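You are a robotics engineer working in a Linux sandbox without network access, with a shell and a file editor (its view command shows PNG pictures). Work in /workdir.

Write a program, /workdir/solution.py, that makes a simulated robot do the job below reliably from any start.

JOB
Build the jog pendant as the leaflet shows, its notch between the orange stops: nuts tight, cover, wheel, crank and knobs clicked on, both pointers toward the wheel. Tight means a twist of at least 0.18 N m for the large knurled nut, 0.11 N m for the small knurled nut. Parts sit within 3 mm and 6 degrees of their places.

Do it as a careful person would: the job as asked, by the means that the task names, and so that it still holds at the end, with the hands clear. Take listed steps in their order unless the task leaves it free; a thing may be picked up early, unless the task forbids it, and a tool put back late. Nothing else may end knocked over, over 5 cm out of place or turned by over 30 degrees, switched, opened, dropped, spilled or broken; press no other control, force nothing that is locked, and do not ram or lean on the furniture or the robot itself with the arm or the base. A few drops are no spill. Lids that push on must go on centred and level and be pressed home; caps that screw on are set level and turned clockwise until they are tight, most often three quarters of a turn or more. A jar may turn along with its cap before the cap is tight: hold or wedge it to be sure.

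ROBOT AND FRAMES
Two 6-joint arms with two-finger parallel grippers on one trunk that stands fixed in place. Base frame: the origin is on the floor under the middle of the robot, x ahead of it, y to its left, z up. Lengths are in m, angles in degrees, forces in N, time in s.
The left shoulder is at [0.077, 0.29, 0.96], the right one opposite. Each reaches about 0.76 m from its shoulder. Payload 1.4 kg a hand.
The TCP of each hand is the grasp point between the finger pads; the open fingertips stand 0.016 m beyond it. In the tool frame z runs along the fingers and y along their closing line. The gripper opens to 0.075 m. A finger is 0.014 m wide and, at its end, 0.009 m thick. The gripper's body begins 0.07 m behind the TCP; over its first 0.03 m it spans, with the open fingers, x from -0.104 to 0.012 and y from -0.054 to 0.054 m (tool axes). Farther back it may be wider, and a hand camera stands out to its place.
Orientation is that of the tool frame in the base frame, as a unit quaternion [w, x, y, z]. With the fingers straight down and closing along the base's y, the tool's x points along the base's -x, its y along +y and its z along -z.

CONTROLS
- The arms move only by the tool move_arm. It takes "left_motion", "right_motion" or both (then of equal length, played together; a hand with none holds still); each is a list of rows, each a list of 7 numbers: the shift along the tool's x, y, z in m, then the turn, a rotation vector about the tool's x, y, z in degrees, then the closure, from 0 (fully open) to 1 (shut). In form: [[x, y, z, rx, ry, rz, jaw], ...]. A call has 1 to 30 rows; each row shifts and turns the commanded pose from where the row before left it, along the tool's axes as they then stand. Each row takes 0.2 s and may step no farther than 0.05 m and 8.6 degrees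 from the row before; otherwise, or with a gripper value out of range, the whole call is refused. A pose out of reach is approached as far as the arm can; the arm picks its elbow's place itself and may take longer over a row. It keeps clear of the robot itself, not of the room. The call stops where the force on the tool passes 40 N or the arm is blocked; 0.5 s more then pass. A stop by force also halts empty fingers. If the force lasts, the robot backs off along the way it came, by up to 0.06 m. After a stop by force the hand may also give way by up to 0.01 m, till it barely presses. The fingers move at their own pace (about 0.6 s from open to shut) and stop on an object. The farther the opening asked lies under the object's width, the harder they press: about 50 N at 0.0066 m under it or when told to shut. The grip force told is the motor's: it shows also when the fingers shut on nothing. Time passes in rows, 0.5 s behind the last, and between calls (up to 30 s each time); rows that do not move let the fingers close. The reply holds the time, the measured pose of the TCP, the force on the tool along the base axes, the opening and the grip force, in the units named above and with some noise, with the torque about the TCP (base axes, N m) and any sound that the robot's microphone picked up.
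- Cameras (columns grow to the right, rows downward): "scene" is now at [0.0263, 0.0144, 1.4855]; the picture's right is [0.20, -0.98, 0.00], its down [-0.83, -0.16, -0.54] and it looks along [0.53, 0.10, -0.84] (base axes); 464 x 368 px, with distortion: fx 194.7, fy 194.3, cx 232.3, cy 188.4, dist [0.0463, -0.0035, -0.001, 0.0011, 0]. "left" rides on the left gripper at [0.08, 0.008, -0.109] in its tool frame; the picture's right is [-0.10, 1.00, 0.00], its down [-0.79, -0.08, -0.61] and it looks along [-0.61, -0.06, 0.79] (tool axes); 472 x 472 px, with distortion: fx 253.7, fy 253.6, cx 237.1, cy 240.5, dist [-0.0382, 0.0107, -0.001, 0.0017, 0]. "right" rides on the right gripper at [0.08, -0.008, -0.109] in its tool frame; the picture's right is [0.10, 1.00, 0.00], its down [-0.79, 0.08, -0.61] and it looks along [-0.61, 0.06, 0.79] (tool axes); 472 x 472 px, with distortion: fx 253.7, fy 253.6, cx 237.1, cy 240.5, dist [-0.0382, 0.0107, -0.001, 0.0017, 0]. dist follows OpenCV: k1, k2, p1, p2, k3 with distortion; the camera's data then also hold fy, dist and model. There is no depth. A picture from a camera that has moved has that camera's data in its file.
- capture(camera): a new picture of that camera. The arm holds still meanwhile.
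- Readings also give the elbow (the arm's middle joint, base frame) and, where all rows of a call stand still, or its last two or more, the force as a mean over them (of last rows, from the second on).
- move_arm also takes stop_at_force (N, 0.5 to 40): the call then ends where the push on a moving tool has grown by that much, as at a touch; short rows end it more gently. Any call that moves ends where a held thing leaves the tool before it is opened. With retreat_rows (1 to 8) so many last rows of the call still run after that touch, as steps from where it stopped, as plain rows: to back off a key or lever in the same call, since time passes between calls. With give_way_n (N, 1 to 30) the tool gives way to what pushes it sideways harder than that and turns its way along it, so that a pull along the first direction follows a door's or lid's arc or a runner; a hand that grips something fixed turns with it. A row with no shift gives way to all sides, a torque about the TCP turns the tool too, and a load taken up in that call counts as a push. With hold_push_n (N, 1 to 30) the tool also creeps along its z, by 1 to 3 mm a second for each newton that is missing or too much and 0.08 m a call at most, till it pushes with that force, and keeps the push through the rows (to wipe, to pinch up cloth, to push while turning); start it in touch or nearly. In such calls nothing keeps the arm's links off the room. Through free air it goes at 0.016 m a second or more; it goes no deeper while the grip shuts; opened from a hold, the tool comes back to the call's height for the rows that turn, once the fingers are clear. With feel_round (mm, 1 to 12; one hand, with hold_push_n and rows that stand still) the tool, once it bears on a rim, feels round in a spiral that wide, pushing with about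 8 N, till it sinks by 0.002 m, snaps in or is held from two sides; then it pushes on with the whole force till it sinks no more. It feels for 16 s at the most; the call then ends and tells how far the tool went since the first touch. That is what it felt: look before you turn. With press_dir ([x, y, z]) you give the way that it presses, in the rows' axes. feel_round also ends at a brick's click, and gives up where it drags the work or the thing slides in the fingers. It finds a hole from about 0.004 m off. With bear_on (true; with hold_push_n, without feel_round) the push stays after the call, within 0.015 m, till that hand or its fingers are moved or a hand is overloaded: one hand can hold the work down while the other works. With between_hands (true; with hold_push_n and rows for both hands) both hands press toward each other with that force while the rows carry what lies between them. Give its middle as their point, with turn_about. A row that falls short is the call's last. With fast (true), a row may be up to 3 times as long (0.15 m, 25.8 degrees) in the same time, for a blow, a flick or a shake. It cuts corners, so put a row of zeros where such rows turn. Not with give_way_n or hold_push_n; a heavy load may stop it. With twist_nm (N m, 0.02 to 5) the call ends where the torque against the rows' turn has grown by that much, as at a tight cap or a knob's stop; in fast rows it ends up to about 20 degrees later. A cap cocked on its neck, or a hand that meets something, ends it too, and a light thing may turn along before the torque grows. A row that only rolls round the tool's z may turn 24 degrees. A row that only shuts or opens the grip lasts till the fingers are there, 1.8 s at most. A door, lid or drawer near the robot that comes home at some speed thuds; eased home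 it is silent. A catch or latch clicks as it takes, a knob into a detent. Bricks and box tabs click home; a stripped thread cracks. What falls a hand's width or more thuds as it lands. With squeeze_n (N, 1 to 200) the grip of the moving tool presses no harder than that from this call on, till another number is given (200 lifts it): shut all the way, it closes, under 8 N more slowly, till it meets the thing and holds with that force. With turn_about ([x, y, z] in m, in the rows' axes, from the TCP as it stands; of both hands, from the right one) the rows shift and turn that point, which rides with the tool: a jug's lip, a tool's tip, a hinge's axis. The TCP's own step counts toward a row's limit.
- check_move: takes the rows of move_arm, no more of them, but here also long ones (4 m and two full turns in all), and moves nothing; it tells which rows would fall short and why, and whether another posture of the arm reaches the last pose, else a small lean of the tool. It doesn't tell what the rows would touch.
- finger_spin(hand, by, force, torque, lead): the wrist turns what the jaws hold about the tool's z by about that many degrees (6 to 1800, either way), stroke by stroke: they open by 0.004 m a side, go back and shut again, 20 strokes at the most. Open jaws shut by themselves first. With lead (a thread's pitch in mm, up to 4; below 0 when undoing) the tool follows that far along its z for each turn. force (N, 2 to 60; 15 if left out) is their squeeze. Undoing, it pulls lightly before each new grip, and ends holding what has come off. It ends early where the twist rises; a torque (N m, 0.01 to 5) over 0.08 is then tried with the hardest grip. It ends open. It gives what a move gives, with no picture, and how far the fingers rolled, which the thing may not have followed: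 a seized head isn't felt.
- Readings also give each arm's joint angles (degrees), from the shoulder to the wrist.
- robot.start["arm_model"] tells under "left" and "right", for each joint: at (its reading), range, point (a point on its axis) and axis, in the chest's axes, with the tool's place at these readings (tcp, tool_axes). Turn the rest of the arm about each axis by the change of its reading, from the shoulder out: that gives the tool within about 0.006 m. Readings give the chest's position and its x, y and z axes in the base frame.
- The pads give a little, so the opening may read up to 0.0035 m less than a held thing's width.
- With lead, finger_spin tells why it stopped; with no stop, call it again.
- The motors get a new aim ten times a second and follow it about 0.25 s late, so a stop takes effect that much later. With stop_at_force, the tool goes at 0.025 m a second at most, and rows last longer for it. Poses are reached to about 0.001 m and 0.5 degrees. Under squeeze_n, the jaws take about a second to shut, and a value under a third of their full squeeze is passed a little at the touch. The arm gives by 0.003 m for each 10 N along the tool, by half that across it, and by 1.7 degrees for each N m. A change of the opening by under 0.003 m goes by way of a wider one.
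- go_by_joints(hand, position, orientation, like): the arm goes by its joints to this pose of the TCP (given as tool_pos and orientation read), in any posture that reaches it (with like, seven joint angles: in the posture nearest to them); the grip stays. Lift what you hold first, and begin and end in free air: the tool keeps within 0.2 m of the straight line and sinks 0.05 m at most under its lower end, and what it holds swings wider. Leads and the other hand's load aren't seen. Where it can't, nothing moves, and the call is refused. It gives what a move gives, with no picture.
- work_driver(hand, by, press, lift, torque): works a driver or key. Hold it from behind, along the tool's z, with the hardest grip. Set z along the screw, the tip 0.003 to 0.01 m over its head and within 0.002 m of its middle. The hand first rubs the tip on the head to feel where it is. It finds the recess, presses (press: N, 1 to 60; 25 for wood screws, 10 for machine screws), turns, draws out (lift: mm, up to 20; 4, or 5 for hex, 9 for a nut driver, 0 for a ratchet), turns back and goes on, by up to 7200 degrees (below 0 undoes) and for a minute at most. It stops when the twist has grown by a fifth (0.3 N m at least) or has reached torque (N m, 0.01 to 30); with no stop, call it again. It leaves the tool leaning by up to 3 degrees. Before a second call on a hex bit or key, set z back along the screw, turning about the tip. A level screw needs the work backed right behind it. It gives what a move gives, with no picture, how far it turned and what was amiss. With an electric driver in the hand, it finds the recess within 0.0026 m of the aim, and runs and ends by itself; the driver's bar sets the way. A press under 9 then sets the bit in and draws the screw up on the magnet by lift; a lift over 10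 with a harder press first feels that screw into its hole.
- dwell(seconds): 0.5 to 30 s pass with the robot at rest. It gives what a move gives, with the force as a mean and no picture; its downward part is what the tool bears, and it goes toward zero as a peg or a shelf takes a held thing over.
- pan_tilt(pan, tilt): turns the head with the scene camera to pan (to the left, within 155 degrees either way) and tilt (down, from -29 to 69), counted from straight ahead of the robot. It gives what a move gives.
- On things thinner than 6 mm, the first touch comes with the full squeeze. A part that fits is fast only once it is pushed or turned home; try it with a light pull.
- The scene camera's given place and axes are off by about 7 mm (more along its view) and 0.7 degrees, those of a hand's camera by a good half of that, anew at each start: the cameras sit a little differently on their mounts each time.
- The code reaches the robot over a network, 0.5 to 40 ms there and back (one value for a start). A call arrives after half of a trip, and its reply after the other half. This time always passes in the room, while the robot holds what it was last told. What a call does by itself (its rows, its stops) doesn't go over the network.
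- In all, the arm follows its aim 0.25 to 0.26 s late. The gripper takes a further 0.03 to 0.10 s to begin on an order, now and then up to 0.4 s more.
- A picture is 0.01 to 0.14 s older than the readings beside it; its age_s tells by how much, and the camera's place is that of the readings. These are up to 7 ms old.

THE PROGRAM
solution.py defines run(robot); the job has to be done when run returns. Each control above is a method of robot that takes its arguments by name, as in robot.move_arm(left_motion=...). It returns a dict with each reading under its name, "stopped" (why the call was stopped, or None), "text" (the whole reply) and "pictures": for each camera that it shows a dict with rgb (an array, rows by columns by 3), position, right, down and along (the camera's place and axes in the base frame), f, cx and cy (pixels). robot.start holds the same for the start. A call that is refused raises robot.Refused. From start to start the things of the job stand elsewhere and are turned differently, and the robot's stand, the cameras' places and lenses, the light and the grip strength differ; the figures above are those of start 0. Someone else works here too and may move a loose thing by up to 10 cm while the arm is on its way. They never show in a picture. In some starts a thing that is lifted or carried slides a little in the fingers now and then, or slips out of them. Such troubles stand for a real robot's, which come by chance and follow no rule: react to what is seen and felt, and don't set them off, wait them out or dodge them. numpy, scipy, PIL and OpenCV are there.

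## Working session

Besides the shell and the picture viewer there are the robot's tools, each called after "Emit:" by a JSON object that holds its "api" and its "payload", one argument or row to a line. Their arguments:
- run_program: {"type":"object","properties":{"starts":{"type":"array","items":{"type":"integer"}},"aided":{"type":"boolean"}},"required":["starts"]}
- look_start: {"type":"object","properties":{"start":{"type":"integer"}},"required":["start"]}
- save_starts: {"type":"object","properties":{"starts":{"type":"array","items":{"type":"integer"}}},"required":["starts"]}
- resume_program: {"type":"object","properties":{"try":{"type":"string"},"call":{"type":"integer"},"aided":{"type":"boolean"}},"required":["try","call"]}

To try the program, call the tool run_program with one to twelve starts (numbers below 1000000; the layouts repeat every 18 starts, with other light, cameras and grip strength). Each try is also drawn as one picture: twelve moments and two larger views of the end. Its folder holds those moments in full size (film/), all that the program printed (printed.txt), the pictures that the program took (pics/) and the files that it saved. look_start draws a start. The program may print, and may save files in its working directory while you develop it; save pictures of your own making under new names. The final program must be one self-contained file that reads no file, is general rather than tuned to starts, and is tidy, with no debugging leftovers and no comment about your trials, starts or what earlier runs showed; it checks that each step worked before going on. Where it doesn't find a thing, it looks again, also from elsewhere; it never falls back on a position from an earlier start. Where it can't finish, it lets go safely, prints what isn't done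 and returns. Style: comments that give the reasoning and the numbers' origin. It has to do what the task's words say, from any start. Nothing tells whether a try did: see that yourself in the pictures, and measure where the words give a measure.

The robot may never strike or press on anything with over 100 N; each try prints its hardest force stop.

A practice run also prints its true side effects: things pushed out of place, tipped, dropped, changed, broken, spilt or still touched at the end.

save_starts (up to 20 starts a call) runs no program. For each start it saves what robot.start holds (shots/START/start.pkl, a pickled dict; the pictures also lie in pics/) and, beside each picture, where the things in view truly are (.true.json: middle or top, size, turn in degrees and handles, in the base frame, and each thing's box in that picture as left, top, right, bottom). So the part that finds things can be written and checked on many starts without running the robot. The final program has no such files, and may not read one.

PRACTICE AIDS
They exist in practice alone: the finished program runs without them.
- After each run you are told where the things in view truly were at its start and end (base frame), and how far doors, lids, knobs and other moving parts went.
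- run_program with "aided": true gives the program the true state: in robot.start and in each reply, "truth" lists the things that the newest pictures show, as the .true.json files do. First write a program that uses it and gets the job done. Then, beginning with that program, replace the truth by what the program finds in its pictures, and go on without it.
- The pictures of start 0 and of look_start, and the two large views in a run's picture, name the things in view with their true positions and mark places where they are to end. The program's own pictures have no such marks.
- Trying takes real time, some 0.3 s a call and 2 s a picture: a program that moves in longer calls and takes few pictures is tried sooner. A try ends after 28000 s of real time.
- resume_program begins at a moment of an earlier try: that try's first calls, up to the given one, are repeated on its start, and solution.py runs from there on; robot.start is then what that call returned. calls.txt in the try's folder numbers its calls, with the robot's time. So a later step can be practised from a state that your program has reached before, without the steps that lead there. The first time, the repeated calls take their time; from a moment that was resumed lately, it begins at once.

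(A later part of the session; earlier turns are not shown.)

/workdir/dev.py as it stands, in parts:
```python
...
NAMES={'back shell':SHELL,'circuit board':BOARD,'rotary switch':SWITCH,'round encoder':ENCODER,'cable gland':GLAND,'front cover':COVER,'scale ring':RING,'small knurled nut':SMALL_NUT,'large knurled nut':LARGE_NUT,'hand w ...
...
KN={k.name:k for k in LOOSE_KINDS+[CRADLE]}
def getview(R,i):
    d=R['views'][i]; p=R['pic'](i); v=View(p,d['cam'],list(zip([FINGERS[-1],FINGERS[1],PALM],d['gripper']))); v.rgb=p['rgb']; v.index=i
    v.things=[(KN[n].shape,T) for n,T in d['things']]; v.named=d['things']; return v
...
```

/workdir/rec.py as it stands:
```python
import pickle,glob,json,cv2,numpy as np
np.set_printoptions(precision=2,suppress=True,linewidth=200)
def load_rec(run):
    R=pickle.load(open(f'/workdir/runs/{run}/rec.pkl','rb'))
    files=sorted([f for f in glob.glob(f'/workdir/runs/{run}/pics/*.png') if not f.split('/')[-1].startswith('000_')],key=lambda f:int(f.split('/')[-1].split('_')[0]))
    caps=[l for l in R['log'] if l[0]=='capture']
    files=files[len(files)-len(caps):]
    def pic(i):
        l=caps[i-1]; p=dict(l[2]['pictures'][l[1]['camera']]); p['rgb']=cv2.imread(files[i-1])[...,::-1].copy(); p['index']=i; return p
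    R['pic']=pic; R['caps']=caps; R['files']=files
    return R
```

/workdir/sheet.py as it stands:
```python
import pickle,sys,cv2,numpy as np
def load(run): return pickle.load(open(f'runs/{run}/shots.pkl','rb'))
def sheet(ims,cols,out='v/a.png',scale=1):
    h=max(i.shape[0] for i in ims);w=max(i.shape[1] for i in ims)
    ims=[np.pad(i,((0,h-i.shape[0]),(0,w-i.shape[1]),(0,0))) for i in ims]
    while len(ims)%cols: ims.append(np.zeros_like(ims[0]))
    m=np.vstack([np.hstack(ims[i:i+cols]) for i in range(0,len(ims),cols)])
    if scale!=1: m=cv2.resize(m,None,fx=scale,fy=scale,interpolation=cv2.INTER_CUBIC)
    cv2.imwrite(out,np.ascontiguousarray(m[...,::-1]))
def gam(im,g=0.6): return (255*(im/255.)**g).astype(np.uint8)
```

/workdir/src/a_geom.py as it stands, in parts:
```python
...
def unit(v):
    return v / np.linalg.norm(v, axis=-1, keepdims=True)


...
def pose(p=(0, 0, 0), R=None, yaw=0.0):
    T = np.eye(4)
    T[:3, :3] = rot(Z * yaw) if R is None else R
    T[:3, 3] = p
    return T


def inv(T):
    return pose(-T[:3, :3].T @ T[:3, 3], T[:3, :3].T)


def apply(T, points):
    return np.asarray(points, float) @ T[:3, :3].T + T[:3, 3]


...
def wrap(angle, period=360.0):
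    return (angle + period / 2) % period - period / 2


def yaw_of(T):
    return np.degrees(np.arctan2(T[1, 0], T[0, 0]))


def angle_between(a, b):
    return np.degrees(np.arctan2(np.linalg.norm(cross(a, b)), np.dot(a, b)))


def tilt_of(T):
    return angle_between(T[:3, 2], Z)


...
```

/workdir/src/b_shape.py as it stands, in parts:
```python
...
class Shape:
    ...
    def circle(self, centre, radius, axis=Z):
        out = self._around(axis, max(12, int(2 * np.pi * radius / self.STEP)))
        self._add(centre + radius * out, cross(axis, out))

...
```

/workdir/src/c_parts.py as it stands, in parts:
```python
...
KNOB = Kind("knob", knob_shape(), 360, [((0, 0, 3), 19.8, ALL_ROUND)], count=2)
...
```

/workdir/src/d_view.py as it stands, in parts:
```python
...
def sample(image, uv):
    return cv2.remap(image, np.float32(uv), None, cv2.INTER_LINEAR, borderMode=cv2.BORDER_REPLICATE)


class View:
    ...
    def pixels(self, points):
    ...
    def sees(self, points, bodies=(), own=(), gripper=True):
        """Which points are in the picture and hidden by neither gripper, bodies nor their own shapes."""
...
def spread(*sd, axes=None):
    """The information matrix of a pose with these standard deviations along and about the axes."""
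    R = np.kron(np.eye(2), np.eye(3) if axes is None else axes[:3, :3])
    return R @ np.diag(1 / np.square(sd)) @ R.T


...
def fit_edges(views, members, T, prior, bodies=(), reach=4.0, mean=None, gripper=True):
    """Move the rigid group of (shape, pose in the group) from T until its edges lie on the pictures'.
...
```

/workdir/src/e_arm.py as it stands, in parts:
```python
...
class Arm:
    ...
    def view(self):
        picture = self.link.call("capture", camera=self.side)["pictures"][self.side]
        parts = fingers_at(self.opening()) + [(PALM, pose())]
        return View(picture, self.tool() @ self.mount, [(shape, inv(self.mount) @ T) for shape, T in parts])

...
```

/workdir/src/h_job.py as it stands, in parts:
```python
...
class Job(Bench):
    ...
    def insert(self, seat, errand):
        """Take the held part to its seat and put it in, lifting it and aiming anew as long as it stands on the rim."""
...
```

```bash
cd /workdir && P="standing|shoved|eased|errand|seated|pressed|passing" W=130 ./ev 027_start0 200 600; echo;  P="standing|shoved|eased|errand|seated|pressed|passing" W=130 ./ev 027_start9 200 575
```

```text
205 errand near switch left 0.21 yaw -30.32 lean 0 open 33.80
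233 standing near switch [-0.7 -0.8 -6.3 0 0.1 0] 6.90
235 shoved near switch [-0.8 -0.6 -6.2 0 -0.1 0] 11.60
237 eased near switch [-0.9 -0.5 -6.3 0.2 0.1 0] 5.90
246 standing near switch [-1.6 0.5 -6.2 0.3 0.2 -0.2] 4.00
248 shoved near switch [-1.6 0.6 -6.1 0.8 1.1 -0.2] 11.30
250 eased near switch [-1.9 0.8 -6.3 0.5 0.6 -0.2] 3.90
259 standing near switch [-1.4 1.3 -6.3 0.1 0.3 0.1] 4.40
261 shoved near switch [-1.4 1.2 -6.1 0.6 0.8 0.3] 10.60
263 eased near switch [-1.5 1.2 -6.2 0.4 0.4 0.3] 3.10
274 standing near switch [-1.5 0.5 -6.1 0.1 0.6 0.2] 6.40
276 shoved near switch [-1.7 0.4 -6.3 0.8 0.2 0.3] 11.10
278 eased near switch [-1.9 0.6 -6.3 0.8 0.2 -0.2] 6.60
289 standing near switch [0.7 0.6 -1.3 0.3 0.6 0.2] 5.20
291 shoved near switch [0.7 0.6 -1.4 1.0 0.7 0.2] 10.70
293 eased near switch [0.7 0.6 -1.4 0.8 0.6 0.1] 4.10
300 seated rotary switch 0.60 [-0.2 -0.3 1.1 -0.3 0.6 0.6] [-43.7 -0.6 24.3]  #126
304 errand far switch left 0.07 yaw 31.10 lean 0 open 33.80
350 standing far switch [-0.6 0.2 0.5 0 0.3 0.2] 1.70
352 shoved far switch [-0.6 0.3 0.3 1.0 0.3 0.2] 8.70
354 eased far switch [-0.6 0.2 0.3 0.8 0.1 0.1] 1.20
363 seated rotary switch 0.60 [-0.6 0.1 0.9 0.2 0.6 0.4] [-9.8 -0.2 24.1]  #152
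367 errand encoder left 4.07 yaw -29.99 lean 30 open 49
404 standing encoder [-2.2 1.2 1.1 -0.1 0.3 0.1] 1.80
406 shoved encoder [-2.7 1.5 1.1 0.8 1.3 0] 7.50
408 eased encoder [-2.4 1.2 0.4 0.4 0.5 0] 1.40
416 seated encoder 0.62 [0.6 -0.3 0.1 0.2 0.5 0] [47.3 -0.8 23.3]  #174
453 errand gland left 1.17 yaw 91.18 lean 10 open 32.80
480 standing gland [-0.7 1.3 -13.0 0.3 0.2 0.3] 12.20
482 shoved gland [-1.0 1.3 -12.8 1.0 0.5 0.9] 19.30
484 eased gland [-1.5 1.6 -12.9 0.9 0.5 0.4] 9.30
497 standing gland [-1.2 0.2 -12.9 0.2 0.5 -0.1] 11.60
499 shoved gland [-1.5 0.3 -12.7 0.7 1.3 0] 19.80
501 eased gland [-1.6 0.5 -12.9 0.5 0.9 0.1] 8.80
512 standing gland [-1.0 1.9 -12.8 0.3 0.6 -0.1] 13.50
514 shoved gland [-1.3 2.0 -12.8 0.8 0.9 0.6] 19.50
516 eased gland [-1.5 2.2 -12.8 0.7 0.8 0.5] 11.30
525 standing gland [-2.1 0.5 -12.9 0.3 0.5 -0.2] 9.90
527 shoved gland [-2.4 0.6 -12.7 1.0 1.5 0.2] 18.80
529 eased gland [-2.6 0.8 -12.8 0.8 1.1 0.2] 9.90
542 standing gland [1.7 0 -12.8 0.3 0.4 0] 12.20
544 shoved gland [1.2 0.2 -12.8 0 -0.4 0.8] 19.60
546 eased gland [0.9 0.5 -12.8 0.4 0.2 0.4] 11.30
563 standing gland [-2.5 -0.4 -12.8 0.1 0.2 0.1] 10.50
565 shoved gland [-3.0 0 -12.8 -0.3 -0.5 0.6] 20.00
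567 eased gland [-3.4 0.3 -12.8 0.3 0.3 0.6] 10.60
580 standing gland [2.8 0.7 -12.6 0.4 0.3 0.1] 10.50
582 shoved gland [2.5 0.8 -12.7 0.9 -0.1 0.7] 19.70
584 eased gland [2.2 0.9 -12.7 0.8 0.1 0.5] 11.40
593 standing gland [0.2 0 0.5 0.2 0.6 0.1] 5.30
600 seated cable gland 0.59 [-0.2 0.1 -0.4 0.2 -3.5 0.3] [-84.1 0 18.7]  #255

201 errand near switch left 1.95 yaw 22.82 lean 20 open 33.80
237 standing near switch [-2.4 -0.1 -5.7 0.1 0.5 0] 9.20
239 shoved near switch [-3.3 0.3 -5.3 -0.4 1.7 0.2] 21.70
241 eased near switch [-3.9 0.7 -5.5 -0.1 1.5 0] 8.80
256 standing near switch [-2.0 -0.2 -5.5 0.6 0.4 -0.1] 11.70
258 shoved near switch [-3.0 0.1 -5.2 0 1.5 0.1] 23.60
260 eased near switch [-3.7 0.3 -5.4 0.2 1.3 0.2] 9.40
273 standing near switch [-0.9 1.3 -5.8 0.5 0.4 0.2] 11.60
275 shoved near switch [-2.3 2.0 -5.5 1.3 1.2 1.2] 24.30
277 eased near switch [-3.1 2.4 -5.7 1.0 1.0 0.6] 8.80
288 standing near switch [-3.0 0.9 -5.6 -0.1 0.1 0.4] 10.00
290 shoved near switch [-3.7 0.8 -5.3 0.2 1.1 0.8] 20.00
292 eased near switch [-4.4 0.9 -5.5 -0.1 0.7 0.8] 8.10
311 standing near switch [1.5 0.3 -0.8 0.1 0 0.1] 10.60
313 shoved near switch [1.2 0.3 -0.7 0.2 -0.4 0.5] 20.40
315 eased near switch [1.3 0.3 -0.8 0.3 -0.1 0.4] 8.20
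324 seated rotary switch 0.59 [-0.3 -0.2 0.7 0.3 0.6 0] [-43.8 -0.9 23.9]  #140
361 errand far switch left 0.08 yaw -0.70 lean 0 open 33.80
401 standing far switch [-0.8 0.8 -5.2 0.1 0.1 0.5] 4.50
403 shoved far switch [0.1 -0.2 -0.7 1.0 0.1 0.5] 9.70
405 eased far switch [0 -0.2 -0.6 0.6 -0.2 0.3] 2.70
413 seated rotary switch 0.58 [-0.3 0.1 0.9 -0.3 1.2 -0.2] [-9.9 -0.5 24.1]  #174
417 errand encoder left 1.86 yaw -14.94 lean 20 open 49
449 standing encoder [-0.9 0.8 1.0 -0.5 -0.5 0.4] 5.10
451 shoved encoder [-1.4 0.9 1.1 0.1 0.6 0.5] 10.00
453 eased encoder [-1.2 0.7 0.5 -0.2 0.2 0.2] 0.60
461 seated encoder 0.60 [0.6 -0.7 0.2 0 0.3 0] [47.1 -1.9 23.3]  #193
465 errand gland left 0.42 yaw 12.06 lean 10 open 32.80
500 standing gland [-1.7 0.5 -12.6 0.3 0 -0.1] 17.60
502 shoved gland [-2.1 0.7 -12.4 0.7 0.7 0] 30.10
504 eased gland [-2.4 0.9 -12.5 0.5 0.4 0] 17.90
511 standing gland [-1.1 0.9 -12.5 0.5 0.4 0] 15.80
513 shoved gland [-1.5 1.0 -12.3 0.9 1.1 0.6] 28.10
515 eased gland [-1.6 1.1 -12.5 0.3 0.7 0.6] 14.40
532 standing gland [-0.2 -0.7 -9.3 0.1 -0.1 0.2] 14.10
534 shoved gland [-0.2 -0.6 -9.1 -0.8 -0.3 0.5] 26.10
536 eased gland [-0.2 -0.3 -9.2 -0.2 0 0.5] 14.40
551 standing gland [-1.1 0 -12.6 0.1 -0.1 0.3] 17.50
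553 shoved gland [-1.6 0.3 -12.5 -0.3 -1.1 0.7] 27.30
555 eased gland [-2.0 0.7 -12.5 0.2 -0.5 0.5] 17.20
564 standing gland [0.9 0.2 -12.3 0.2 0.7 0.1] 17.00
566 shoved gland [0.4 0.2 -12.1 0.9 -0.1 0.9] 26.10
568 eased gland [-1.1 0.3 1.5 0.6 5.5 0] 4.60
575 seated cable gland 0.52 [-0.7 -0.2 0.5 0 -3.9 0] [-84.8 -0.3 19.6]  #245
```

```bash
cd /workdir && P="standing|descend|errand" W=130 ./ev 027_start0 218 300; echo;  P="standing|descend|errand" W=130 ./ev 027_start0 466 600; echo; P="standing|descend|errand" W=130 ./ev 027_start9 220 324
```

```text
222 descend 16.50 [-0.5 0.3 -0.9 -0.5 0.3 -0.1]
224 descend 11.50 [-1.2 1.0 -1.0 -0.1 0.5 0.3]
226 descend 7.50 [-1.2 0.3 -0.3 0 0.2 0.1]
228 descend 7.50 [0.9 -1.1 0.6 0 -0.1 0]
230 descend 7.50 [-0.3 -1.1 -0.9 0 -0.1 0.1]
233 standing near switch [-0.7 -0.8 -6.3 0 0.1 0] 6.90
239 descend 12.50 [1.0 -1.7 5.0 0.1 -0.4 0.1]
241 descend 7.50 [-2.1 0.4 -2.0 0.2 0.1 -0.2]
243 descend 7.50 [-0.2 -0.3 -1.7 0 -0.2 -0.2]
246 standing near switch [-1.6 0.5 -6.2 0.3 0.2 -0.2] 4.00
252 descend 12.50 [0.1 -0.1 1.6 0 -0.1 -0.2]
254 descend 7.50 [-1.7 1.2 -2.4 0.2 0 -0.1]
256 descend 7.50 [-0.4 0.7 -0.2 0 0.1 0.1]
259 standing near switch [-1.4 1.3 -6.3 0.1 0.3 0.1] 4.40
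265 descend 12.50 [2.2 0.3 0.3 -0.2 -0.4 0.1]
267 descend 7.50 [0.6 1.3 -2.5 0.1 0.3 0.1]
269 descend 7.50 [-2.1 2.8 -5.0 0.3 0.5 0.2]
271 descend 7.50 [-0.2 0.4 1.3 0 0.6 0.2]
274 standing near switch [-1.5 0.5 -6.1 0.1 0.6 0.2] 6.40
280 descend 12.50 [-2.5 -0.1 0.9 0.2 -0.2 -0.3]
282 descend 7.50 [-1.7 -2.1 -1.7 -0.2 -0.2 -0.2]
284 descend 7.50 [1.0 -0.3 1.4 -0.2 0 0.2]
286 descend 7.50 [0.7 0 0.5 -0.1 0.2 0.2]
289 standing near switch [0.7 0.6 -1.3 0.3 0.6 0.2] 5.20

471 descend 25 [-1.3 0.2 0.1 -0.5 -0.1 -0.6]
473 descend 20 [1.2 -0.7 2.2 -0.1 0.2 -0.1]
475 descend 16 [1.2 -0.1 0.2 0.1 -0.1 0.3]
477 descend 16 [0.1 0.6 -0.6 0.1 0 0.3]
480 standing gland [-0.7 1.3 -13.0 0.3 0.2 0.3] 12.20
486 descend 21 [2.6 -0.8 3.8 0 -0.6 0.1]
488 descend 16 [-1.0 0.9 -3.3 0.4 0 0.3]
490 descend 16 [-3.4 2.0 -3.1 0.4 0.6 -0.2]
492 descend 16 [-1.1 0 -0.5 0.2 0.4 -0.2]
494 descend 16 [-0.5 -0.3 -0.6 0.1 0.4 -0.2]
497 standing gland [-1.2 0.2 -12.9 0.2 0.5 -0.1] 11.60
503 descend 21 [1.2 -1.5 4.4 -0.4 -0.2 -0.1]
505 descend 16 [-0.9 0 -3.1 -0.1 0 -0.1]
507 descend 16 [-2.6 1.2 -4.2 0.2 0.5 -0.1]
509 descend 16 [-0.5 0.9 -2.2 0.2 0.5 -0.1]
512 standing gland [-1.0 1.9 -12.8 0.3 0.6 -0.1] 13.50
518 descend 21 [0.7 1.7 0.8 0.1 -0.2 0.1]
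520 descend 16 [0.9 0.2 -0.5 0.3 0 0.3]
522 descend 16 [-0.1 -0.2 -0.2 0.2 0.4 -0.2]
525 standing gland [-2.1 0.5 -12.9 0.3 0.5 -0.2] 9.90
531 descend 21 [-0.9 -1.4 3.3 -0.2 0 0]
533 descend 16 [-1.1 -0.8 -1.7 -0.2 0 -0.2]
535 descend 16 [-1.0 0.2 -2.1 0.1 0.3 -0.2]
537 descend 16 [-2.5 1.7 -5.7 0.1 0.3 -0.1]
539 descend 16 [0.6 0.1 -0.6 0.1 0.2 -0.2]
542 standing gland [1.7 0 -12.8 0.3 0.4 0] 12.20
548 descend 21 [3.4 1.2 -0.7 -0.1 -0.2 0]
550 descend 16 [1.2 2.4 -3.2 0 0.0 0.1]
552 descend 16 [-1.2 1.1 -2.0 0.3 0.4 0.1]
554 descend 16 [0.3 -1.5 1.7 0.2 0.4 0]
556 descend 16 [0.9 -2.0 2.2 0.1 0.3 0]
558 descend 16 [0.5 -1.3 1.5 0.1 0.3 0]
560 descend 16 [0.6 -0.9 1.3 0.1 0.1 0]
563 standing gland [-2.5 -0.4 -12.8 0.1 0.2 0.1] 10.50
569 descend 21 [-2.6 -1.4 2.8 -0.3 -0.5 0.1]
571 descend 16 [-2.7 -0.9 -1.4 -0.1 -0.1 -0.2]
573 descend 16 [-1.4 1.1 -3.2 0.2 0 0]
575 descend 16 [-0.1 1.2 -1.3 0.4 0.2 0]
577 descend 16 [-0.1 1.2 -1.4 0.4 0.2 0]
580 standing gland [2.8 0.7 -12.6 0.4 0.3 0.1] 10.50
586 descend 21 [3.7 0.3 -1.0 0.1 -0.5 0.1]
588 descend 16 [-1.4 1.9 -5.6 0.3 0.4 0.1]
590 descend 16 [0.5 0.5 2.4 0.3 0.6 0.2]
593 standing gland [0.2 0 0.5 0.2 0.6 0.1] 5.30

226 descend 16.50 [0.1 -0.7 -3.9 -0.1 0.8 0.1]
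228 descend 11.50 [-0.2 0.5 -1.7 0 0.0 0.1]
230 descend 7.50 [-1.9 1.2 -2.8 0.1 0.1 0.1]
232 descend 7.50 [-0.3 -1.4 0.7 0.1 0.1 0]
234 descend 7.50 [-0.4 -1.0 0.4 0.1 0.1 -0.1]
237 standing near switch [-2.4 -0.1 -5.7 0.1 0.5 0] 9.20
243 descend 12.50 [0 -0.3 -1.1 -0.7 -0.3 0]
245 descend 7.50 [-1.7 2.6 -4.2 0.2 0.3 0]
247 descend 7.50 [-1.9 2.0 -1.0 0.4 0.3 -0.1]
249 descend 7.50 [1.0 -0.9 2.5 0.4 0.3 -0.1]
251 descend 7.50 [2.0 -1.4 2.0 0.2 -0.1 -0.1]
253 descend 7.50 [-0.3 -0.8 1.7 0.4 0.1 -0.1]
256 standing near switch [-2.0 -0.2 -5.5 0.6 0.4 -0.1] 11.70
262 descend 12.50 [2.0 -2.7 6.0 -0.3 -0.4 0]
264 descend 7.50 [-0.8 -0.5 -2.3 0 -0.2 -0.2]
266 descend 7.50 [-1.6 1.6 -2.8 0.2 0 -0.3]
268 descend 7.50 [-2.4 2.0 -3.4 0.3 0.3 -0.2]
270 descend 7.50 [0.3 0.5 -0.4 0.3 0.2 -0.2]
273 standing near switch [-0.9 1.3 -5.8 0.5 0.4 0.2] 11.60
279 descend 12.50 [4.9 -0.1 4.2 0.3 -0.4 0.2]
281 descend 7.50 [-2.2 2.0 -4.4 0.2 0.6 0.1]
283 descend 7.50 [-0.5 1.1 -1.1 -0.1 0.1 0.1]
285 descend 7.50 [-0.3 0.3 -1.7 -0.2 0 0.1]
288 standing near switch [-3.0 0.9 -5.6 -0.1 0.1 0.4] 10.00
294 descend 12.50 [-4.1 -0.4 -1.7 -0.3 -0.2 0.2]
296 descend 7.50 [-4.5 0.9 -3.9 0.1 0.3 -0.1]
298 descend 7.50 [1.0 -1.4 1.7 0.1 0.3 0]
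300 descend 7.50 [2.3 -1.5 1.5 0 0.1 0]
302 descend 7.50 [0.9 1.2 2.1 0.2 0.3 0]
304 descend 7.50 [1.3 1.2 1.6 0.2 0 0.1]
306 descend 7.50 [1.5 0.2 1.1 0.1 0 0]
308 descend 7.50 [0.9 0.2 0.2 0.1 0.1 0]
311 standing near switch [1.5 0.3 -0.8 0.1 0 0.1] 10.60
```

```bash
cd /workdir && cat > cmp.py <<'E'
# cmp.py RUN name from to : estimate vs truth per view
from dev import *
import sys
def cradle_of(R):
    for l in R['log']:
        for t in l[2].get('truth',[]):
            if 'cradle' in t['name']: return pose(np.r_[np.array(t['centre'][:2])*1000,740])
def rows(R,name,a=0,b=9999):
    C=cradle_of(R); k=[n for n,kk in NAMES.items() if kk.name==name][0]
    for i in sorted(R['views']):
        if a<=i<=b:
            tr=[t for t in R['caps'][i-1][2].get('truth',[]) if t['name']==k]
            for n,T in R['views'][i]['things']:
                if n==name:
                    c=KN[n].shape.corners; mid=apply(T,(c.min(0)*[1,1,0]+c.max(0))/2)
                    for t in tr:
                        p=apply(inv(C),np.array(t['centre'])*1000)
                        if np.linalg.norm(p-mid)<12: yield i,p,mid-p,wrap(t['yaw']+90),wrap(yaw_of(T)-t['yaw']-90),t['tilt'],tilt_of(T)
if __name__=='__main__':
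    R=load_rec(sys.argv[1]); last=None
    for r in rows(R,sys.argv[2],int(sys.argv[3]),int(sys.argv[4])):
        print('#%d'%r[0],r[1].round(),'err',r[2].round(1),'yaw %d err %.1f tilt %d/%.1f'%r[3:])
E
python3 cmp.py 027_start7 knob 402 436 | grep -v "\[ *16[0-9]\. \|\[ *160\." | cut -c1-100; python3 - <<'E'
import sys; sys.path.insert(0,'/workdir')
from cmp import *
R=load_rec('027_start0'); C=cradle_of(R); last=None
for k,l in enumerate(R['log']):
    for t in l[2].get('truth',[]):
        if 'crank h' in t['name'] and t['centre']!=last: print(k,t['centre'],t['yaw'],t['tilt']); last=t['centre']
i=max(R['views']); print([(T[:3,3],tilt_of(T)) for n,T in R['views'][i]['things'] if n=='crank'])
E
```

```text
#408 [188.  28.   8.] err [ 0.9 -0.1  0.5] yaw 16 err -5.0 tilt 0/0.1
#409 [188.  28.   8.] err [ 0.9 -0.1  0.5] yaw 16 err -5.0 tilt 0/0.1
#410 [188.  28.   8.] err [1.5 0.2 0.7] yaw 16 err 0.9 tilt 0/0.2
#411 [188.  28.   8.] err [0.5 1.5 1.8] yaw 16 err 0.1 tilt 0/0.2
#412 [188.  28.   8.] err [0.4 0.5 2.1] yaw 16 err -0.1 tilt 0/0.0
#413 [188.  28.   8.] err [-0.2  1.4  2. ] yaw 16 err -0.6 tilt 0/0.3
#414 [188.  28.   8.] err [0.2 1.3 1.5] yaw 16 err -0.2 tilt 0/0.1
#415 [188.  28.   8.] err [0.1 0.4 1.3] yaw 16 err -0.1 tilt 0/0.2
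#416 [191.  27.  13.] err [-2.9  1.5 -3.7] yaw 16 err -0.1 tilt 1/0.2
#417 [190.  28.  18.] err [-3.5  1.1 -3. ] yaw 16 err -0.1 tilt 0/0.6
#418 [129.  52.  21.] err [-5.   1.9 -2.5] yaw 0 err -0.3 tilt 1/0.2
#419 [130.  52.   8.] err [-4.9  1.6 -0. ] yaw 0 err -0.4 tilt 0/0.4
#420 [130.  52.   8.] err [-4.9  1.6 -0. ] yaw 0 err -0.4 tilt 0/0.4
#421 [130.  52.   8.] err [0.6 0.3 0.1] yaw 0 err -0.8 tilt 0/0.3
#422 [130.  52.   8.] err [ 0.6  0.1 -0.5] yaw 0 err -1.7 tilt 0/0.4
#423 [130.  52.   8.] err [ 0.3 -0.  -0.5] yaw 0 err -1.3 tilt 0/0.2
#424 [130.  52.   8.] err [ 0.3 -0.5 -0.9] yaw 0 err -1.1 tilt 0/0.2
#425 [130.  52.   8.] err [ 0.3 -0.2 -0.6] yaw 0 err -1.5 tilt 0/0.2
#426 [130.  52.   8.] err [ 0.3  0.2 -0.3] yaw 0 err -2.0 tilt 0/0.4
#427 [130.  51.  10.] err [ 0.6  0.4 -1.4] yaw 1 err -3.0 tilt 0/0.3
#428 [128.  52.  14.] err [ 0.7 -0.4 -0.5] yaw 0 err -2.2 tilt 0/0.9
#429 [-45.   1.  87.] err [-0.1 -0.9 -1.1] yaw 6 err -6.0 tilt 1/0.5
#430 [-45.   1.  78.] err [ 0.5 -0.6 -0.9] yaw 6 err -5.9 tilt 1/0.3
#431 [-44.   1.  76.] err [ 0.3 -0.8 -1.6] yaw 6 err -5.9 tilt 1/0.4
#432 [-44.   0.  61.] err [ 0.2 -0.5 -0.7] yaw 6 err -6.0 tilt 1/0.3
#433 [-44.   0.  61.] err [ 0.  -0.8 -0.4] yaw 6 err -5.9 tilt 0/0.5
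#434 [-44.   0.  61.] err [0.2 0.1 0.6] yaw 6 err -3.6 tilt 0/2.2
#435 [-44.   0.  61.] err [0.  0.1 1.3] yaw 6 err -3.6 tilt 0/0.0
#436 [-44.   0.  61.] err [0.  0.1 1.3] yaw 6 err -3.6 tilt 0/0.0
6 [0.587, -0.125, 0.753] 152.0 0
1518 [0.595, -0.123, 0.746] 106.0 86
[(array([ 156.25, -190.55,    4.28]), np.float64(80.63263887669783))]
```

```bash
cd /workdir && cat > z.py <<'E'
# z.py RUN name scale half ids : zoomed crops round the estimate of a kind (nearest to the picture centre), with and without edges
from dev import *
import sys
run,name,scale,half=sys.argv[1],sys.argv[2],float(sys.argv[3]),int(sys.argv[4]); R=load_rec(run); ims=[]
for edges in (0,1):
  for i in map(int,sys.argv[5:]):
    v=getview(R,i); Ts=[T for n,T in v.named if n==name]; k=KN[name]
    T=min(Ts,key=lambda T:np.linalg.norm(v.pixels(apply(T,k.middle))-(237,215))); c=v.pixels(apply(T,k.middle)).round().astype(int)
    im=cv2.resize(gam(v.rgb,.7),None,fx=scale,fy=scale,interpolation=cv2.INTER_CUBIC)
    if edges:
        for u in v.edges([(k.shape,T)])[1]: cv2.circle(im,tuple(np.round(((u+.5)*scale-.5)*8).astype(int)),6,(255,0,255),-1,cv2.LINE_AA,3)
    p=int(300*scale); im=np.pad(im,((p,p),(p,p),(0,0))); s=int(half*scale); x,y=np.clip(c*scale+p,s,im.shape[0]-s).astype(int)
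    im=np.ascontiguousarray(im[y-s:y+s,x-s:x+s][::-1,::-1]); cv2.putText(im,str(i),(4,16),0,.55,(255,255,0),2); ims.append(im)
sheet(ims,len(ims)//2)
E
python3 z.py 027_start7 knob 4 28 422 426 428 430 432 434; W=150 ./lg 027_start7 1185 1224 XX; awk '$1>=1185 && $1<=1224' runs/027_start7/log.txt | grep "look [lr]" | cut -c1-120
```

```text
1185 1772s inspect knob 0.66 [5.4 -1.3 0.1 0.1 0.3 0.8] tilt 0.16 [130.5 52.3 8.1] #420
1185 1772s direct 0.29
1185 1772s errand near knob left 0.29 yaw -74.55 lean 0.00 open 33.80
1188 1778s hover 0.62 [130.5 52.3 0.2] #421
1188 1778s descend 25.08 [-0.4 -4.0 3.7 0.2 -0.1 -1.6]
1190 1780s hover 0.62 [130.6 52.1 -0.4] #422
1190 1780s descend 17.08 [-0.7 0 -4.2 0.3 0.1 -1.1]
1192 1783s hover 0.60 [130.2 52.0 -0.4] #423
1194 1785s hover 0.60 [130.3 51.6 -0.8] #424
1196 1786s hover 0.59 [130.3 51.8 -0.5] #425
1198 1787s hover 0.62 [130.4 52.2 -0.2] #426
1198 1787s down [1.1 0.4 0 0.4 -0.3 -1.3] tips 2.77 -2.20
1199 1788s grip 19.00 19.80
1200 1788s hold 0.62 0.00 [-0.8 -0.2 0 0.6 0 -0.0] open 19.00 #427
1202 1790s hold 0.62 0.00 [-0.1 0 -0.1 0.2 -0.1 -0.3] open 19.00 #428
1209 1802s hold 0.59 0.58 [0 0 0 0.3 -0.3 -0.1] open 18.90 #429
1209 1802s offset True [-43.8 0.3 54.4]
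1209 1802s descend 20.80 [1.4 0.2 -2.8 -0.4 -0.2 -0.0]
1211 1804s hold 0.61 0.60 [-0.1 0 -0.1 0.2 -0.7 -0.1] open 18.90 #430
1211 1804s offset True [-43.7 0.3 54.4]
1211 1804s descend 15.80 [0.8 -0.2 1.0 -0.3 0.1 -0.1]
1213 1805s hold 0.61 0.60 [-0.1 0.1 -0.1 0.2 -0.7 -0.1] open 18.90 #431
1213 1805s offset True [-43.7 0.3 54.4]
1213 1805s descend 11.80 [0 0 -0.3 -0.4 0.1 -0.1]
1215 1810s >> move_arm heard: snap
1216 1810s hold 0.65 0.64 [-0.2 0 -0.1 0.1 -1.6 -0.1] open 18.90 #432
1216 1810s offset True [-43.7 0.3 54.4]
1216 1810s standing near knob [0.1 0.8 2.1 0.2 0.1 -0.0] 3.40
1223 1820s seated knob 0.48 [-0.4 -0.2 -0.7 -0.4 2.2 2.4] [-44.1 0.1 53.7] [True, True] #434
1223 1820s DONE near knob 3 cover [0 0 39] 0 0 d nut [46 0 55] -9 0 wheel [46 0 67] 0 0 d nut [-10 0 49] -11 0 d nut [-44 0 49] -115 0 knob [-44 0 61]
1185 1772s look left off=[-1.1 -1.6 1.4 0.3 -0.2 -0.2] q=0.62 n=393
1188 1778s look left off=[-0.2 0.4 -0.4 0.1 -0.1 -0.0] q=0.62 n=618
1190 1780s look left off=[0.4 1.9 0.2 0.1 -0.1 0.2] q=0.59 n=622
1192 1783s look left off=[-0.1 0.9 -0.8 -0.5 0.2 -0.1] q=0.58 n=381
1194 1785s look left off=[0.6 1.5 -1.0 -0.6 0.1 -0.1] q=0.58 n=385
1196 1786s look left off=[0.6 0.8 -0.7 -0.5 0.0 -0.1] q=0.57 n=394
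1198 1787s look left off=[0.0 1.4 -0.9 -0.2 0.0 0.1] q=0.58 n=426
1200 1788s look left off=[0.4 0.8 -0.1 -0.3 -0.1 0.1] q=0.58 n=508
1202 1790s look left off=[0.1 0.9 -0.7 -0.3 -0.1 0.0] q=0.59 n=541
1209 1802s look left off=[0.2 -0.6 -0.0 0.2 -0.2 -0.1] q=0.54 n=1421
1211 1804s look left off=[-0.4 -0.7 -0.6 0.5 -0.1 -0.1] q=0.54 n=1345
1213 1805s look left off=[0.0 -0.5 -0.1 0.5 -0.2 -0.1] q=0.53 n=1342
1216 1810s look left off=[-0.2 -0.2 0.1 0.3 -0.1 -0.1] q=0.60 n=1303
1220 1814s look left off=[1.1 -0.2 -0.7 0.2 -0.3 -0.1] q=0.53 n=1318
1223 1820s look left off=[0.1 -1.8 0.7 0.3 0.1 -0.1] q=0.56 n=1051
```

View /workdir/v/a.png

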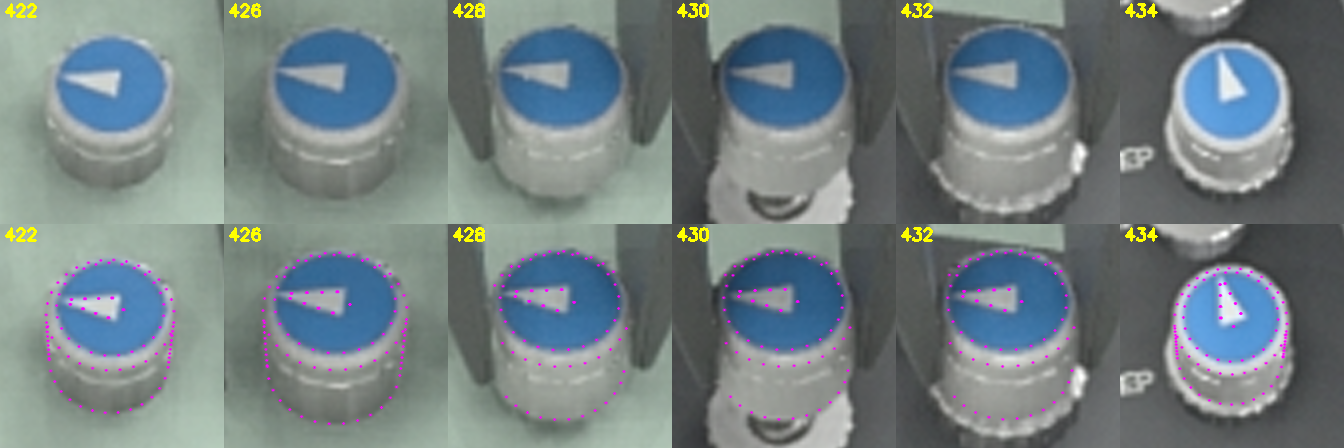

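```bash
cd /workdir && cat > q2.py <<'E'
from cmp import *
def pointing(view, T):
    x, y = np.mgrid[-3.6:6.4:0.2, -4.8:4.9:0.2].reshape(2, -1)
    spots = np.c_[x, y, np.full(len(x), 15.8)][np.abs(y) < 3.8 - 0.3 * x]
    window = T
    for _ in range(5):
        red = sample(view.image, view.pixels(apply(window, spots))[None])[0, :, 0]
        low, high = np.percentile(red, (25, 95))
        weight = np.clip(3 * (red - low) / (high - low + 1e-6) - 1, 0, 1) + 1e-9
        (xx, xy), (_, yy) = np.cov(spots[:, :2].T, aweights=weight)
        window = window @ pose(Y * np.average(spots[:, 1], weights=weight), yaw=np.degrees(np.arctan2(2 * xy, xx - yy)) / 2)
    return yaw_of(inv(T) @ window), high - low, np.sqrt(xx), np.sqrt(yy), np.average(spots[:, 0], weights=weight)
for run in ('027_start7','027_start0'):
    R=load_rec(run); C=cradle_of(R); out=[]
    for i in sorted(R['views']):
        if i<380 and i>30: continue
        tr=[t for t in R['caps'][i-1][2].get('truth',[]) if t['name']=='selector knob']
        if not tr: continue
        v=getview(R,i)
        for n,T in v.named:
            if n!='knob': continue
            mid=apply(T,KNOB.middle); d=np.linalg.norm(mid-v.eye)
            for t in tr:
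                if np.linalg.norm(apply(inv(C),np.array(t['centre'])*1000)-mid)<5 and d<215 and v.sees(apply(T,[(0,0,15.9),(6,0,15.9)]),[b for b in v.things if b[1] is not T]).all():
                    f=fit_edges([v],[(KNOB.shape,pose())],T,spread(2,2,2,.5,.5,2),[],4)
                    r=pointing(v,f.T); el=90-angle_between(v.eye-mid,T[:3,2])
                    out.append((i,d,el,wrap(yaw_of(T)-t['yaw']-90),wrap(yaw_of(f.T)+r[0]-t['yaw']-90),wrap(t['yaw']+90-np.degrees(np.arctan2(*(mid-v.eye)[1::-1]))),*r[1:]))
    out=np.array(out); np.set_printoptions(precision=1); print(run,len(out)); print(out[::4])
    for lo,hi in ((0,25),(25,40),(40,90)):
        s=out[(out[:,2]>=lo)&(out[:,2]<hi)]
        if len(s): print(lo,len(s),'old sd %.1f new mean %.1f sd %.1f max %.1f'%(np.sqrt((s[:,3]**2).mean()),s[:,4].mean(),s[:,4].std(),np.abs(s[:,4]).max()))
E
python3 q2.py; cat runs/027_start*/log.txt | grep "look [lr]" | sed 's/.*off=\[//; s/\] q=/ /; s/ n=/ /' | python3 -c "
import sys,numpy as np
a=np.array([[float(x) for x in l.split()] for l in sys.stdin]); a=a[a[:,6]>.44]; o=np.linalg.norm(a[:,:3],axis=1)
for lo,hi in ((0,100),(100,200),(200,300),(300,500),(500,900),(900,9999)):
    s=o[(a[:,7]>=lo)&(a[:,7]<hi)]; print(lo,len(s),np.percentile(s,(50,90,98)).round(1),(s>5).sum())
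"
```

```text
027_start7 90
[[381.  184.6  42.1   2.8  -1.4  -8.1  94.    2.    0.9   1.9]
 [383.  165.1  34.9   2.8   0.1  -9.8  52.1   2.    0.9   1.9]
 [402.  211.4  45.6  -3.7  -0.3   7.1 110.    1.9   0.9   2. ]
 [406.  174.8  62.4   2.8   1.  -57.2 108.8   2.    0.9   1.9]
 [411.  150.4  40.7   0.1  -3.5  18.9  91.7   2.    0.9   1.8]
 [415.  142.8  36.7  -0.1  -4.4  19.6  74.2   1.9   0.9   1.6]
 [422.  159.8  60.3  -1.7   0.9  83.8 133.3   1.9   1.    1.7]
 [426.  141.5  56.1  -2.   -0.2  82.8 106.7   2.    1.    1.8]
 [430.  143.9  56.3  -5.9  -1.9  86.5  90.6   1.7   1.    1.3]
 [434.  185.8  66.8  -3.6  -1.2  20.5 151.1   1.9   0.9   1.6]
 [438.  146.4  42.7   0.    1.8 -34.8  78.7   1.9   1.    1.7]
 [442.  134.5  37.5  -1.2   1.  -32.1  62.    1.9   1.    1.6]
 [446.  132.2  37.4  -1.2  -0.4 -31.4  39.8   2.    0.9   1.4]
 [451.  163.6  58.2  -0.9   0.   66.7 141.5   1.9   1.    1.6]
 [455.  154.3  59.2  -1.7   0.   68.7 123.9   2.    0.9   1.8]
 [459.  140.2  55.8  -0.9   0.1  68.7 110.8   2.    0.9   1.9]
 [462.  161.2  65.   -3.6  -0.1 100.1 153.8   1.9   0.9   1.8]
 [464.  150.5  60.5  -3.6   1.4 100.7 154.6   1.8   0.9   1.7]
 [466.  149.7  60.7  -3.6   0.3 100.3 149.1   1.9   0.9   1.8]
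 [468.  149.4  61.1  -3.7  -0.4 100.5 170.1   1.9   0.9   1.9]
 [482.  156.3  51.9  -3.6  -0.2 -94.  125.9   1.9   1.    1.9]
 [484.  147.9  49.8  -3.5   0.9 -94.5 133.7   1.9   1.    1.9]
 [486.  142.6  48.4  -3.4  -0.4 -95.1 128.6   1.9   1.    1.9]]
25 19 old sd 2.3 new mean -2.2 sd 12.0 max 51.6
40 71 old sd 2.8 new mean -0.3 sd 1.2 max 3.5
027_start0 68
[[461.  214.7  43.4   2.3  -0.8  14.7 132.7   2.    0.9   1.9]
 [505.  207.8  43.    2.3  -3.1   7.3 120.7   2.    0.9   2. ]
 [509.  150.6  31.9  -1.9   3.5 -28.8  90.5   1.9   1.    1.8]
 [513.  145.9  28.3  -1.9   4.8 -29.1  66.2   2.    0.9   2. ]
 [517.  143.1  26.2  -3.4   7.3 -27.7  32.2   2.1   0.9   2. ]
 [521.  213.1  65.2  -2.7  -0.4 -73.5 114.8   2.    1.    1.9]
 [525.  148.2  57.5  -1.6  -0.2  95.8  75.3   1.9   0.9   2.1]
 [529.  146.9  57.5  -1.7  -4.   96.6  66.1   1.8   1.    1.5]
 [533.  146.9  58.   -1.9  -4.1  95.3  71.9   1.9   1.    1.6]
 [537.  146.9  58.   -1.9  -4.4  93.3  71.8   1.8   1.    1.6]
 [541.  210.2  34.9  -2.    2.4 -10.9 119.    2.    0.9   2. ]
 [545.  145.7  13.5  -5.3  88.5 -25.8  10.9   1.8   1.7  -1. ]
 [549.  146.6  12.2  -4.2  81.1 -11.7  24.5   3.    1.4   0.6]
 [553.  148.   18.1  -5.4  13.9 -54.4  55.8   2.    1.2   1.5]
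 [561.  147.   12.8  -1.1  43.8 -43.1  28.2   2.3   1.2   2.8]
 [565.  208.   34.3  -0.8   5.9 -44.  110.6   2.    1.    1.9]
 [569.  207.5  34.3  -2.1  -3.9 -44.6  64.    3.    1.3   2. ]]
0 18 old sd 3.6 new mean 21.3 sd 34.4 max 88.5
25 23 old sd 2.8 new mean 4.3 sd 3.5 max 12.1
40 27 old sd 1.9 new mean -1.9 sd 2.2 max 5.1
0 43 [1.7 3.  4.5] 0
100 87 [1.9 3.3 4.4] 2
200 88 [2.  3.1 4. ] 1
300 218 [1.7 3.3 5.1] 6
500 651 [1.5 2.7 3.8] 5
900 556 [1.4 2.5 3.3] 2
```

```bash
cd /workdir && cat > q2.py <<'E'
from cmp import *
from scipy.optimize import least_squares
from scipy.special import ndtr
ARROW=np.array([(-1.3, 2.25, 15.8), (8.2, 0, 15.8), (-1.3, -2.25, 15.8)])
def pointing(view, T, mode, blur=1.1, free=False):
    disc = view.pixels(apply(T, [(7.2 * np.cos(a), 7.2 * np.sin(a), 15.8) for a in np.radians(np.arange(0, 360, 15))]))
    mask = cv2.fillConvexPoly(np.zeros(view.image.shape[:2], np.uint8), np.int32(disc.round()), 1)
    uv = np.argwhere(mask)[:, ::-1]
    r,g,b = view.image[mask > 0].T
    white = dict(r=r, ratio=r/(b+1), diff=r-b, log=np.log(r+4)-np.log(b+4))[mode]
    def misfit(p):
        A=ARROW+(np.array([(p[3],p[4],0),(p[5],0,0),(p[3],-p[4],0)]) if free else 0)
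        a = view.pixels(apply(T @ pose((p[0], p[1], 0), yaw=p[2]), A))
        along = unit(np.roll(a, -1, axis=0) - a)
        d = (uv[:, None] - a) * along[:, ::-1] * (-1, 1)
        d = ndtr(d.sum(axis=2) / blur)
        B = np.c_[np.maximum(d[:, 0] + d[:, 1] - 1, 0) * d[:, 2], np.ones(len(uv)), uv - uv.mean(axis=0)]
        return B @ np.linalg.lstsq(B, white, rcond=None)[0] - white
    fit = least_squares(misfit, np.zeros(6 if free else 3), x_scale=(1, 1, 10,1,1,1)[:6 if free else 3], max_nfev=20)
    return fit.x, 1 - fit.fun.var() / white.var()
D=[]
for run in ('027_start7','027_start0','027_start9'):
    R=load_rec(run); C=cradle_of(R); out=[]
    for i in sorted(R['views']):
        if run[-1]!='9' and i<380 and i>30 or run[-1]=='9' and i>300: continue
        tr=[t for t in R['caps'][i-1][2].get('truth',[]) if t['name']=='selector knob']
        if not tr: continue
        v=getview(R,i)
        for n,T in v.named:
            if n!='knob': continue
            mid=apply(T,KNOB.middle); d=np.linalg.norm(mid-v.eye)
            for t in tr:
                if np.linalg.norm(apply(inv(C),np.array(t['centre'])*1000)-mid)<5 and d<215 and v.sees(apply(T,[(0,0,15.9),(6,0,15.9)]),[b for b in v.things if b[1] is not T]).all():
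                    f=fit_edges([v],[(KNOB.shape,pose())],T,spread(2,2,2,.5,.5,2),[],4); el=90-angle_between(v.eye-mid,T[:3,2])
                    row=[int(run[-1]),i,el,wrap(t['yaw']+90-np.degrees(np.arctan2(*(mid-v.eye)[1::-1])))]
                    for mode in ('r','ratio','diff','log'):
                        x,q=pointing(v,f.T,mode); row+=[wrap(yaw_of(f.T)+x[2]-t['yaw']-90),q]
                    if el>45: row+=list(pointing(v,f.T,'r',free=True)[0][3:])
                    else: row+=[np.nan]*3
                    D.append(row)
D=np.array(D); np.set_printoptions(precision=2); print(D[::9]); print(np.nanmedian(D[:,-3:],axis=0))
for lo,hi in ((0,25),(25,40),(40,90)):
    s=D[(D[:,2]>=lo)&(D[:,2]<hi)]
    print(lo,len(s),[('%.1f %.1f q%.2f'%(np.sqrt((s[:,k]**2).mean()),np.abs(s[:,k]).max(),np.median(s[:,k+1]))) for k in (4,6,8,10)])
E
python3 q2.py
```

```text
[[  7.   381.    42.14  -8.08  -0.24   0.93   0.36   0.85   1.11   0.8    0.26   0.76    nan    nan    nan]
 [  7.   403.    62.49 -56.96   0.19   0.99   0.24   0.98   0.3    0.97   0.25   0.94   3.13   0.03   3.52]
 [  7.   413.    38.71  19.15  -0.96   0.94  -0.86   0.9   -0.8    0.88  -0.91   0.86    nan    nan    nan]
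 [  7.   425.    55.51  83.14  -0.61   0.99  -0.57   0.99  -0.5    0.96  -0.68   0.94   3.3   -0.02   3.02]
 [  7.   434.    66.81  20.5   -0.86   0.95  -1.18   0.93  -1.71   0.9   -1.21   0.87  -3.47  -0.16  -3.86]
 [  7.   443.    37.41 -32.12   0.75   0.94   1.38   0.9    1.48   0.88   1.3    0.85    nan    nan    nan]
 [  7.   453.    58.99  66.44   0.11   0.97   0.03   0.95  -0.02   0.9    0.1    0.89   1.72  -0.14   1.38]
 [  7.   462.    56.72  68.15  -1.02   0.97  -0.22   0.97   0.91   0.96  -0.35   0.92   0.87  -0.02  -0.12]
 [  7.   466.    60.68 100.28  -0.21   0.98  -0.47   0.97  -0.62   0.94  -0.58   0.93  -1.25  -0.18  -1.47]
 [  7.   483.    50.94 -79.21  -0.27   0.99  -0.31   0.97  -0.35   0.95  -0.23   0.92  -9.02   0.02  -8.94]
 [  0.   461.    43.44  14.69  -0.79   0.96  -1.14   0.92  -1.42   0.86  -1.15   0.83    nan    nan    nan]
 [  0.   510.    31.35 -28.71   2.82   0.91   3.71   0.82   3.89   0.76   3.75   0.74    nan    nan    nan]
 [  0.   519.    25.89 -27.81  10.65   0.51   5.13   0.72   2.77   0.76   5.06   0.71    nan    nan    nan]
 [  0.   528.    57.31  95.9   -2.18   0.96  -1.36   0.96  -1.04   0.94  -1.5    0.9   -1.48   0.05  -2.26]
 [  0.   537.    57.96  93.25  -2.66   0.97  -2.06   0.97  -1.91   0.93  -2.27   0.92   2.98  -0.     2.3 ]
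 [  0.   546.    35.33 -11.25  -0.22   0.89   0.53   0.77   1.57   0.69   0.65   0.67    nan    nan    nan]
 [  0.   555.    12.62 -55.96  15.06   0.72  26.46   0.85  32.11   0.91  27.79   0.86    nan    nan    nan]
 [  0.   568.    34.15 -11.3   -0.62   0.86   0.67   0.79   2.17   0.81   0.56   0.8     nan    nan    nan]
 [  9.   181.    38.2  -62.25   1.52   0.96   1.85   0.93   2.49   0.88   1.8    0.85    nan    nan    nan]]
[ 0.3  -0.05  0.06]
0 18 ['28.0 63.2 q0.80', '23.4 46.9 q0.65', '25.9 59.4 q0.60', '26.4 56.7 q0.61']
25 47 ['17.8 84.5 q0.89', '14.2 64.4 q0.82', '12.5 55.0 q0.79', '14.1 64.9 q0.76']
40 102 ['1.1 3.4 q0.97', '1.0 3.1 q0.96', '1.2 4.3 q0.93', '1.1 3.0 q0.91']
```

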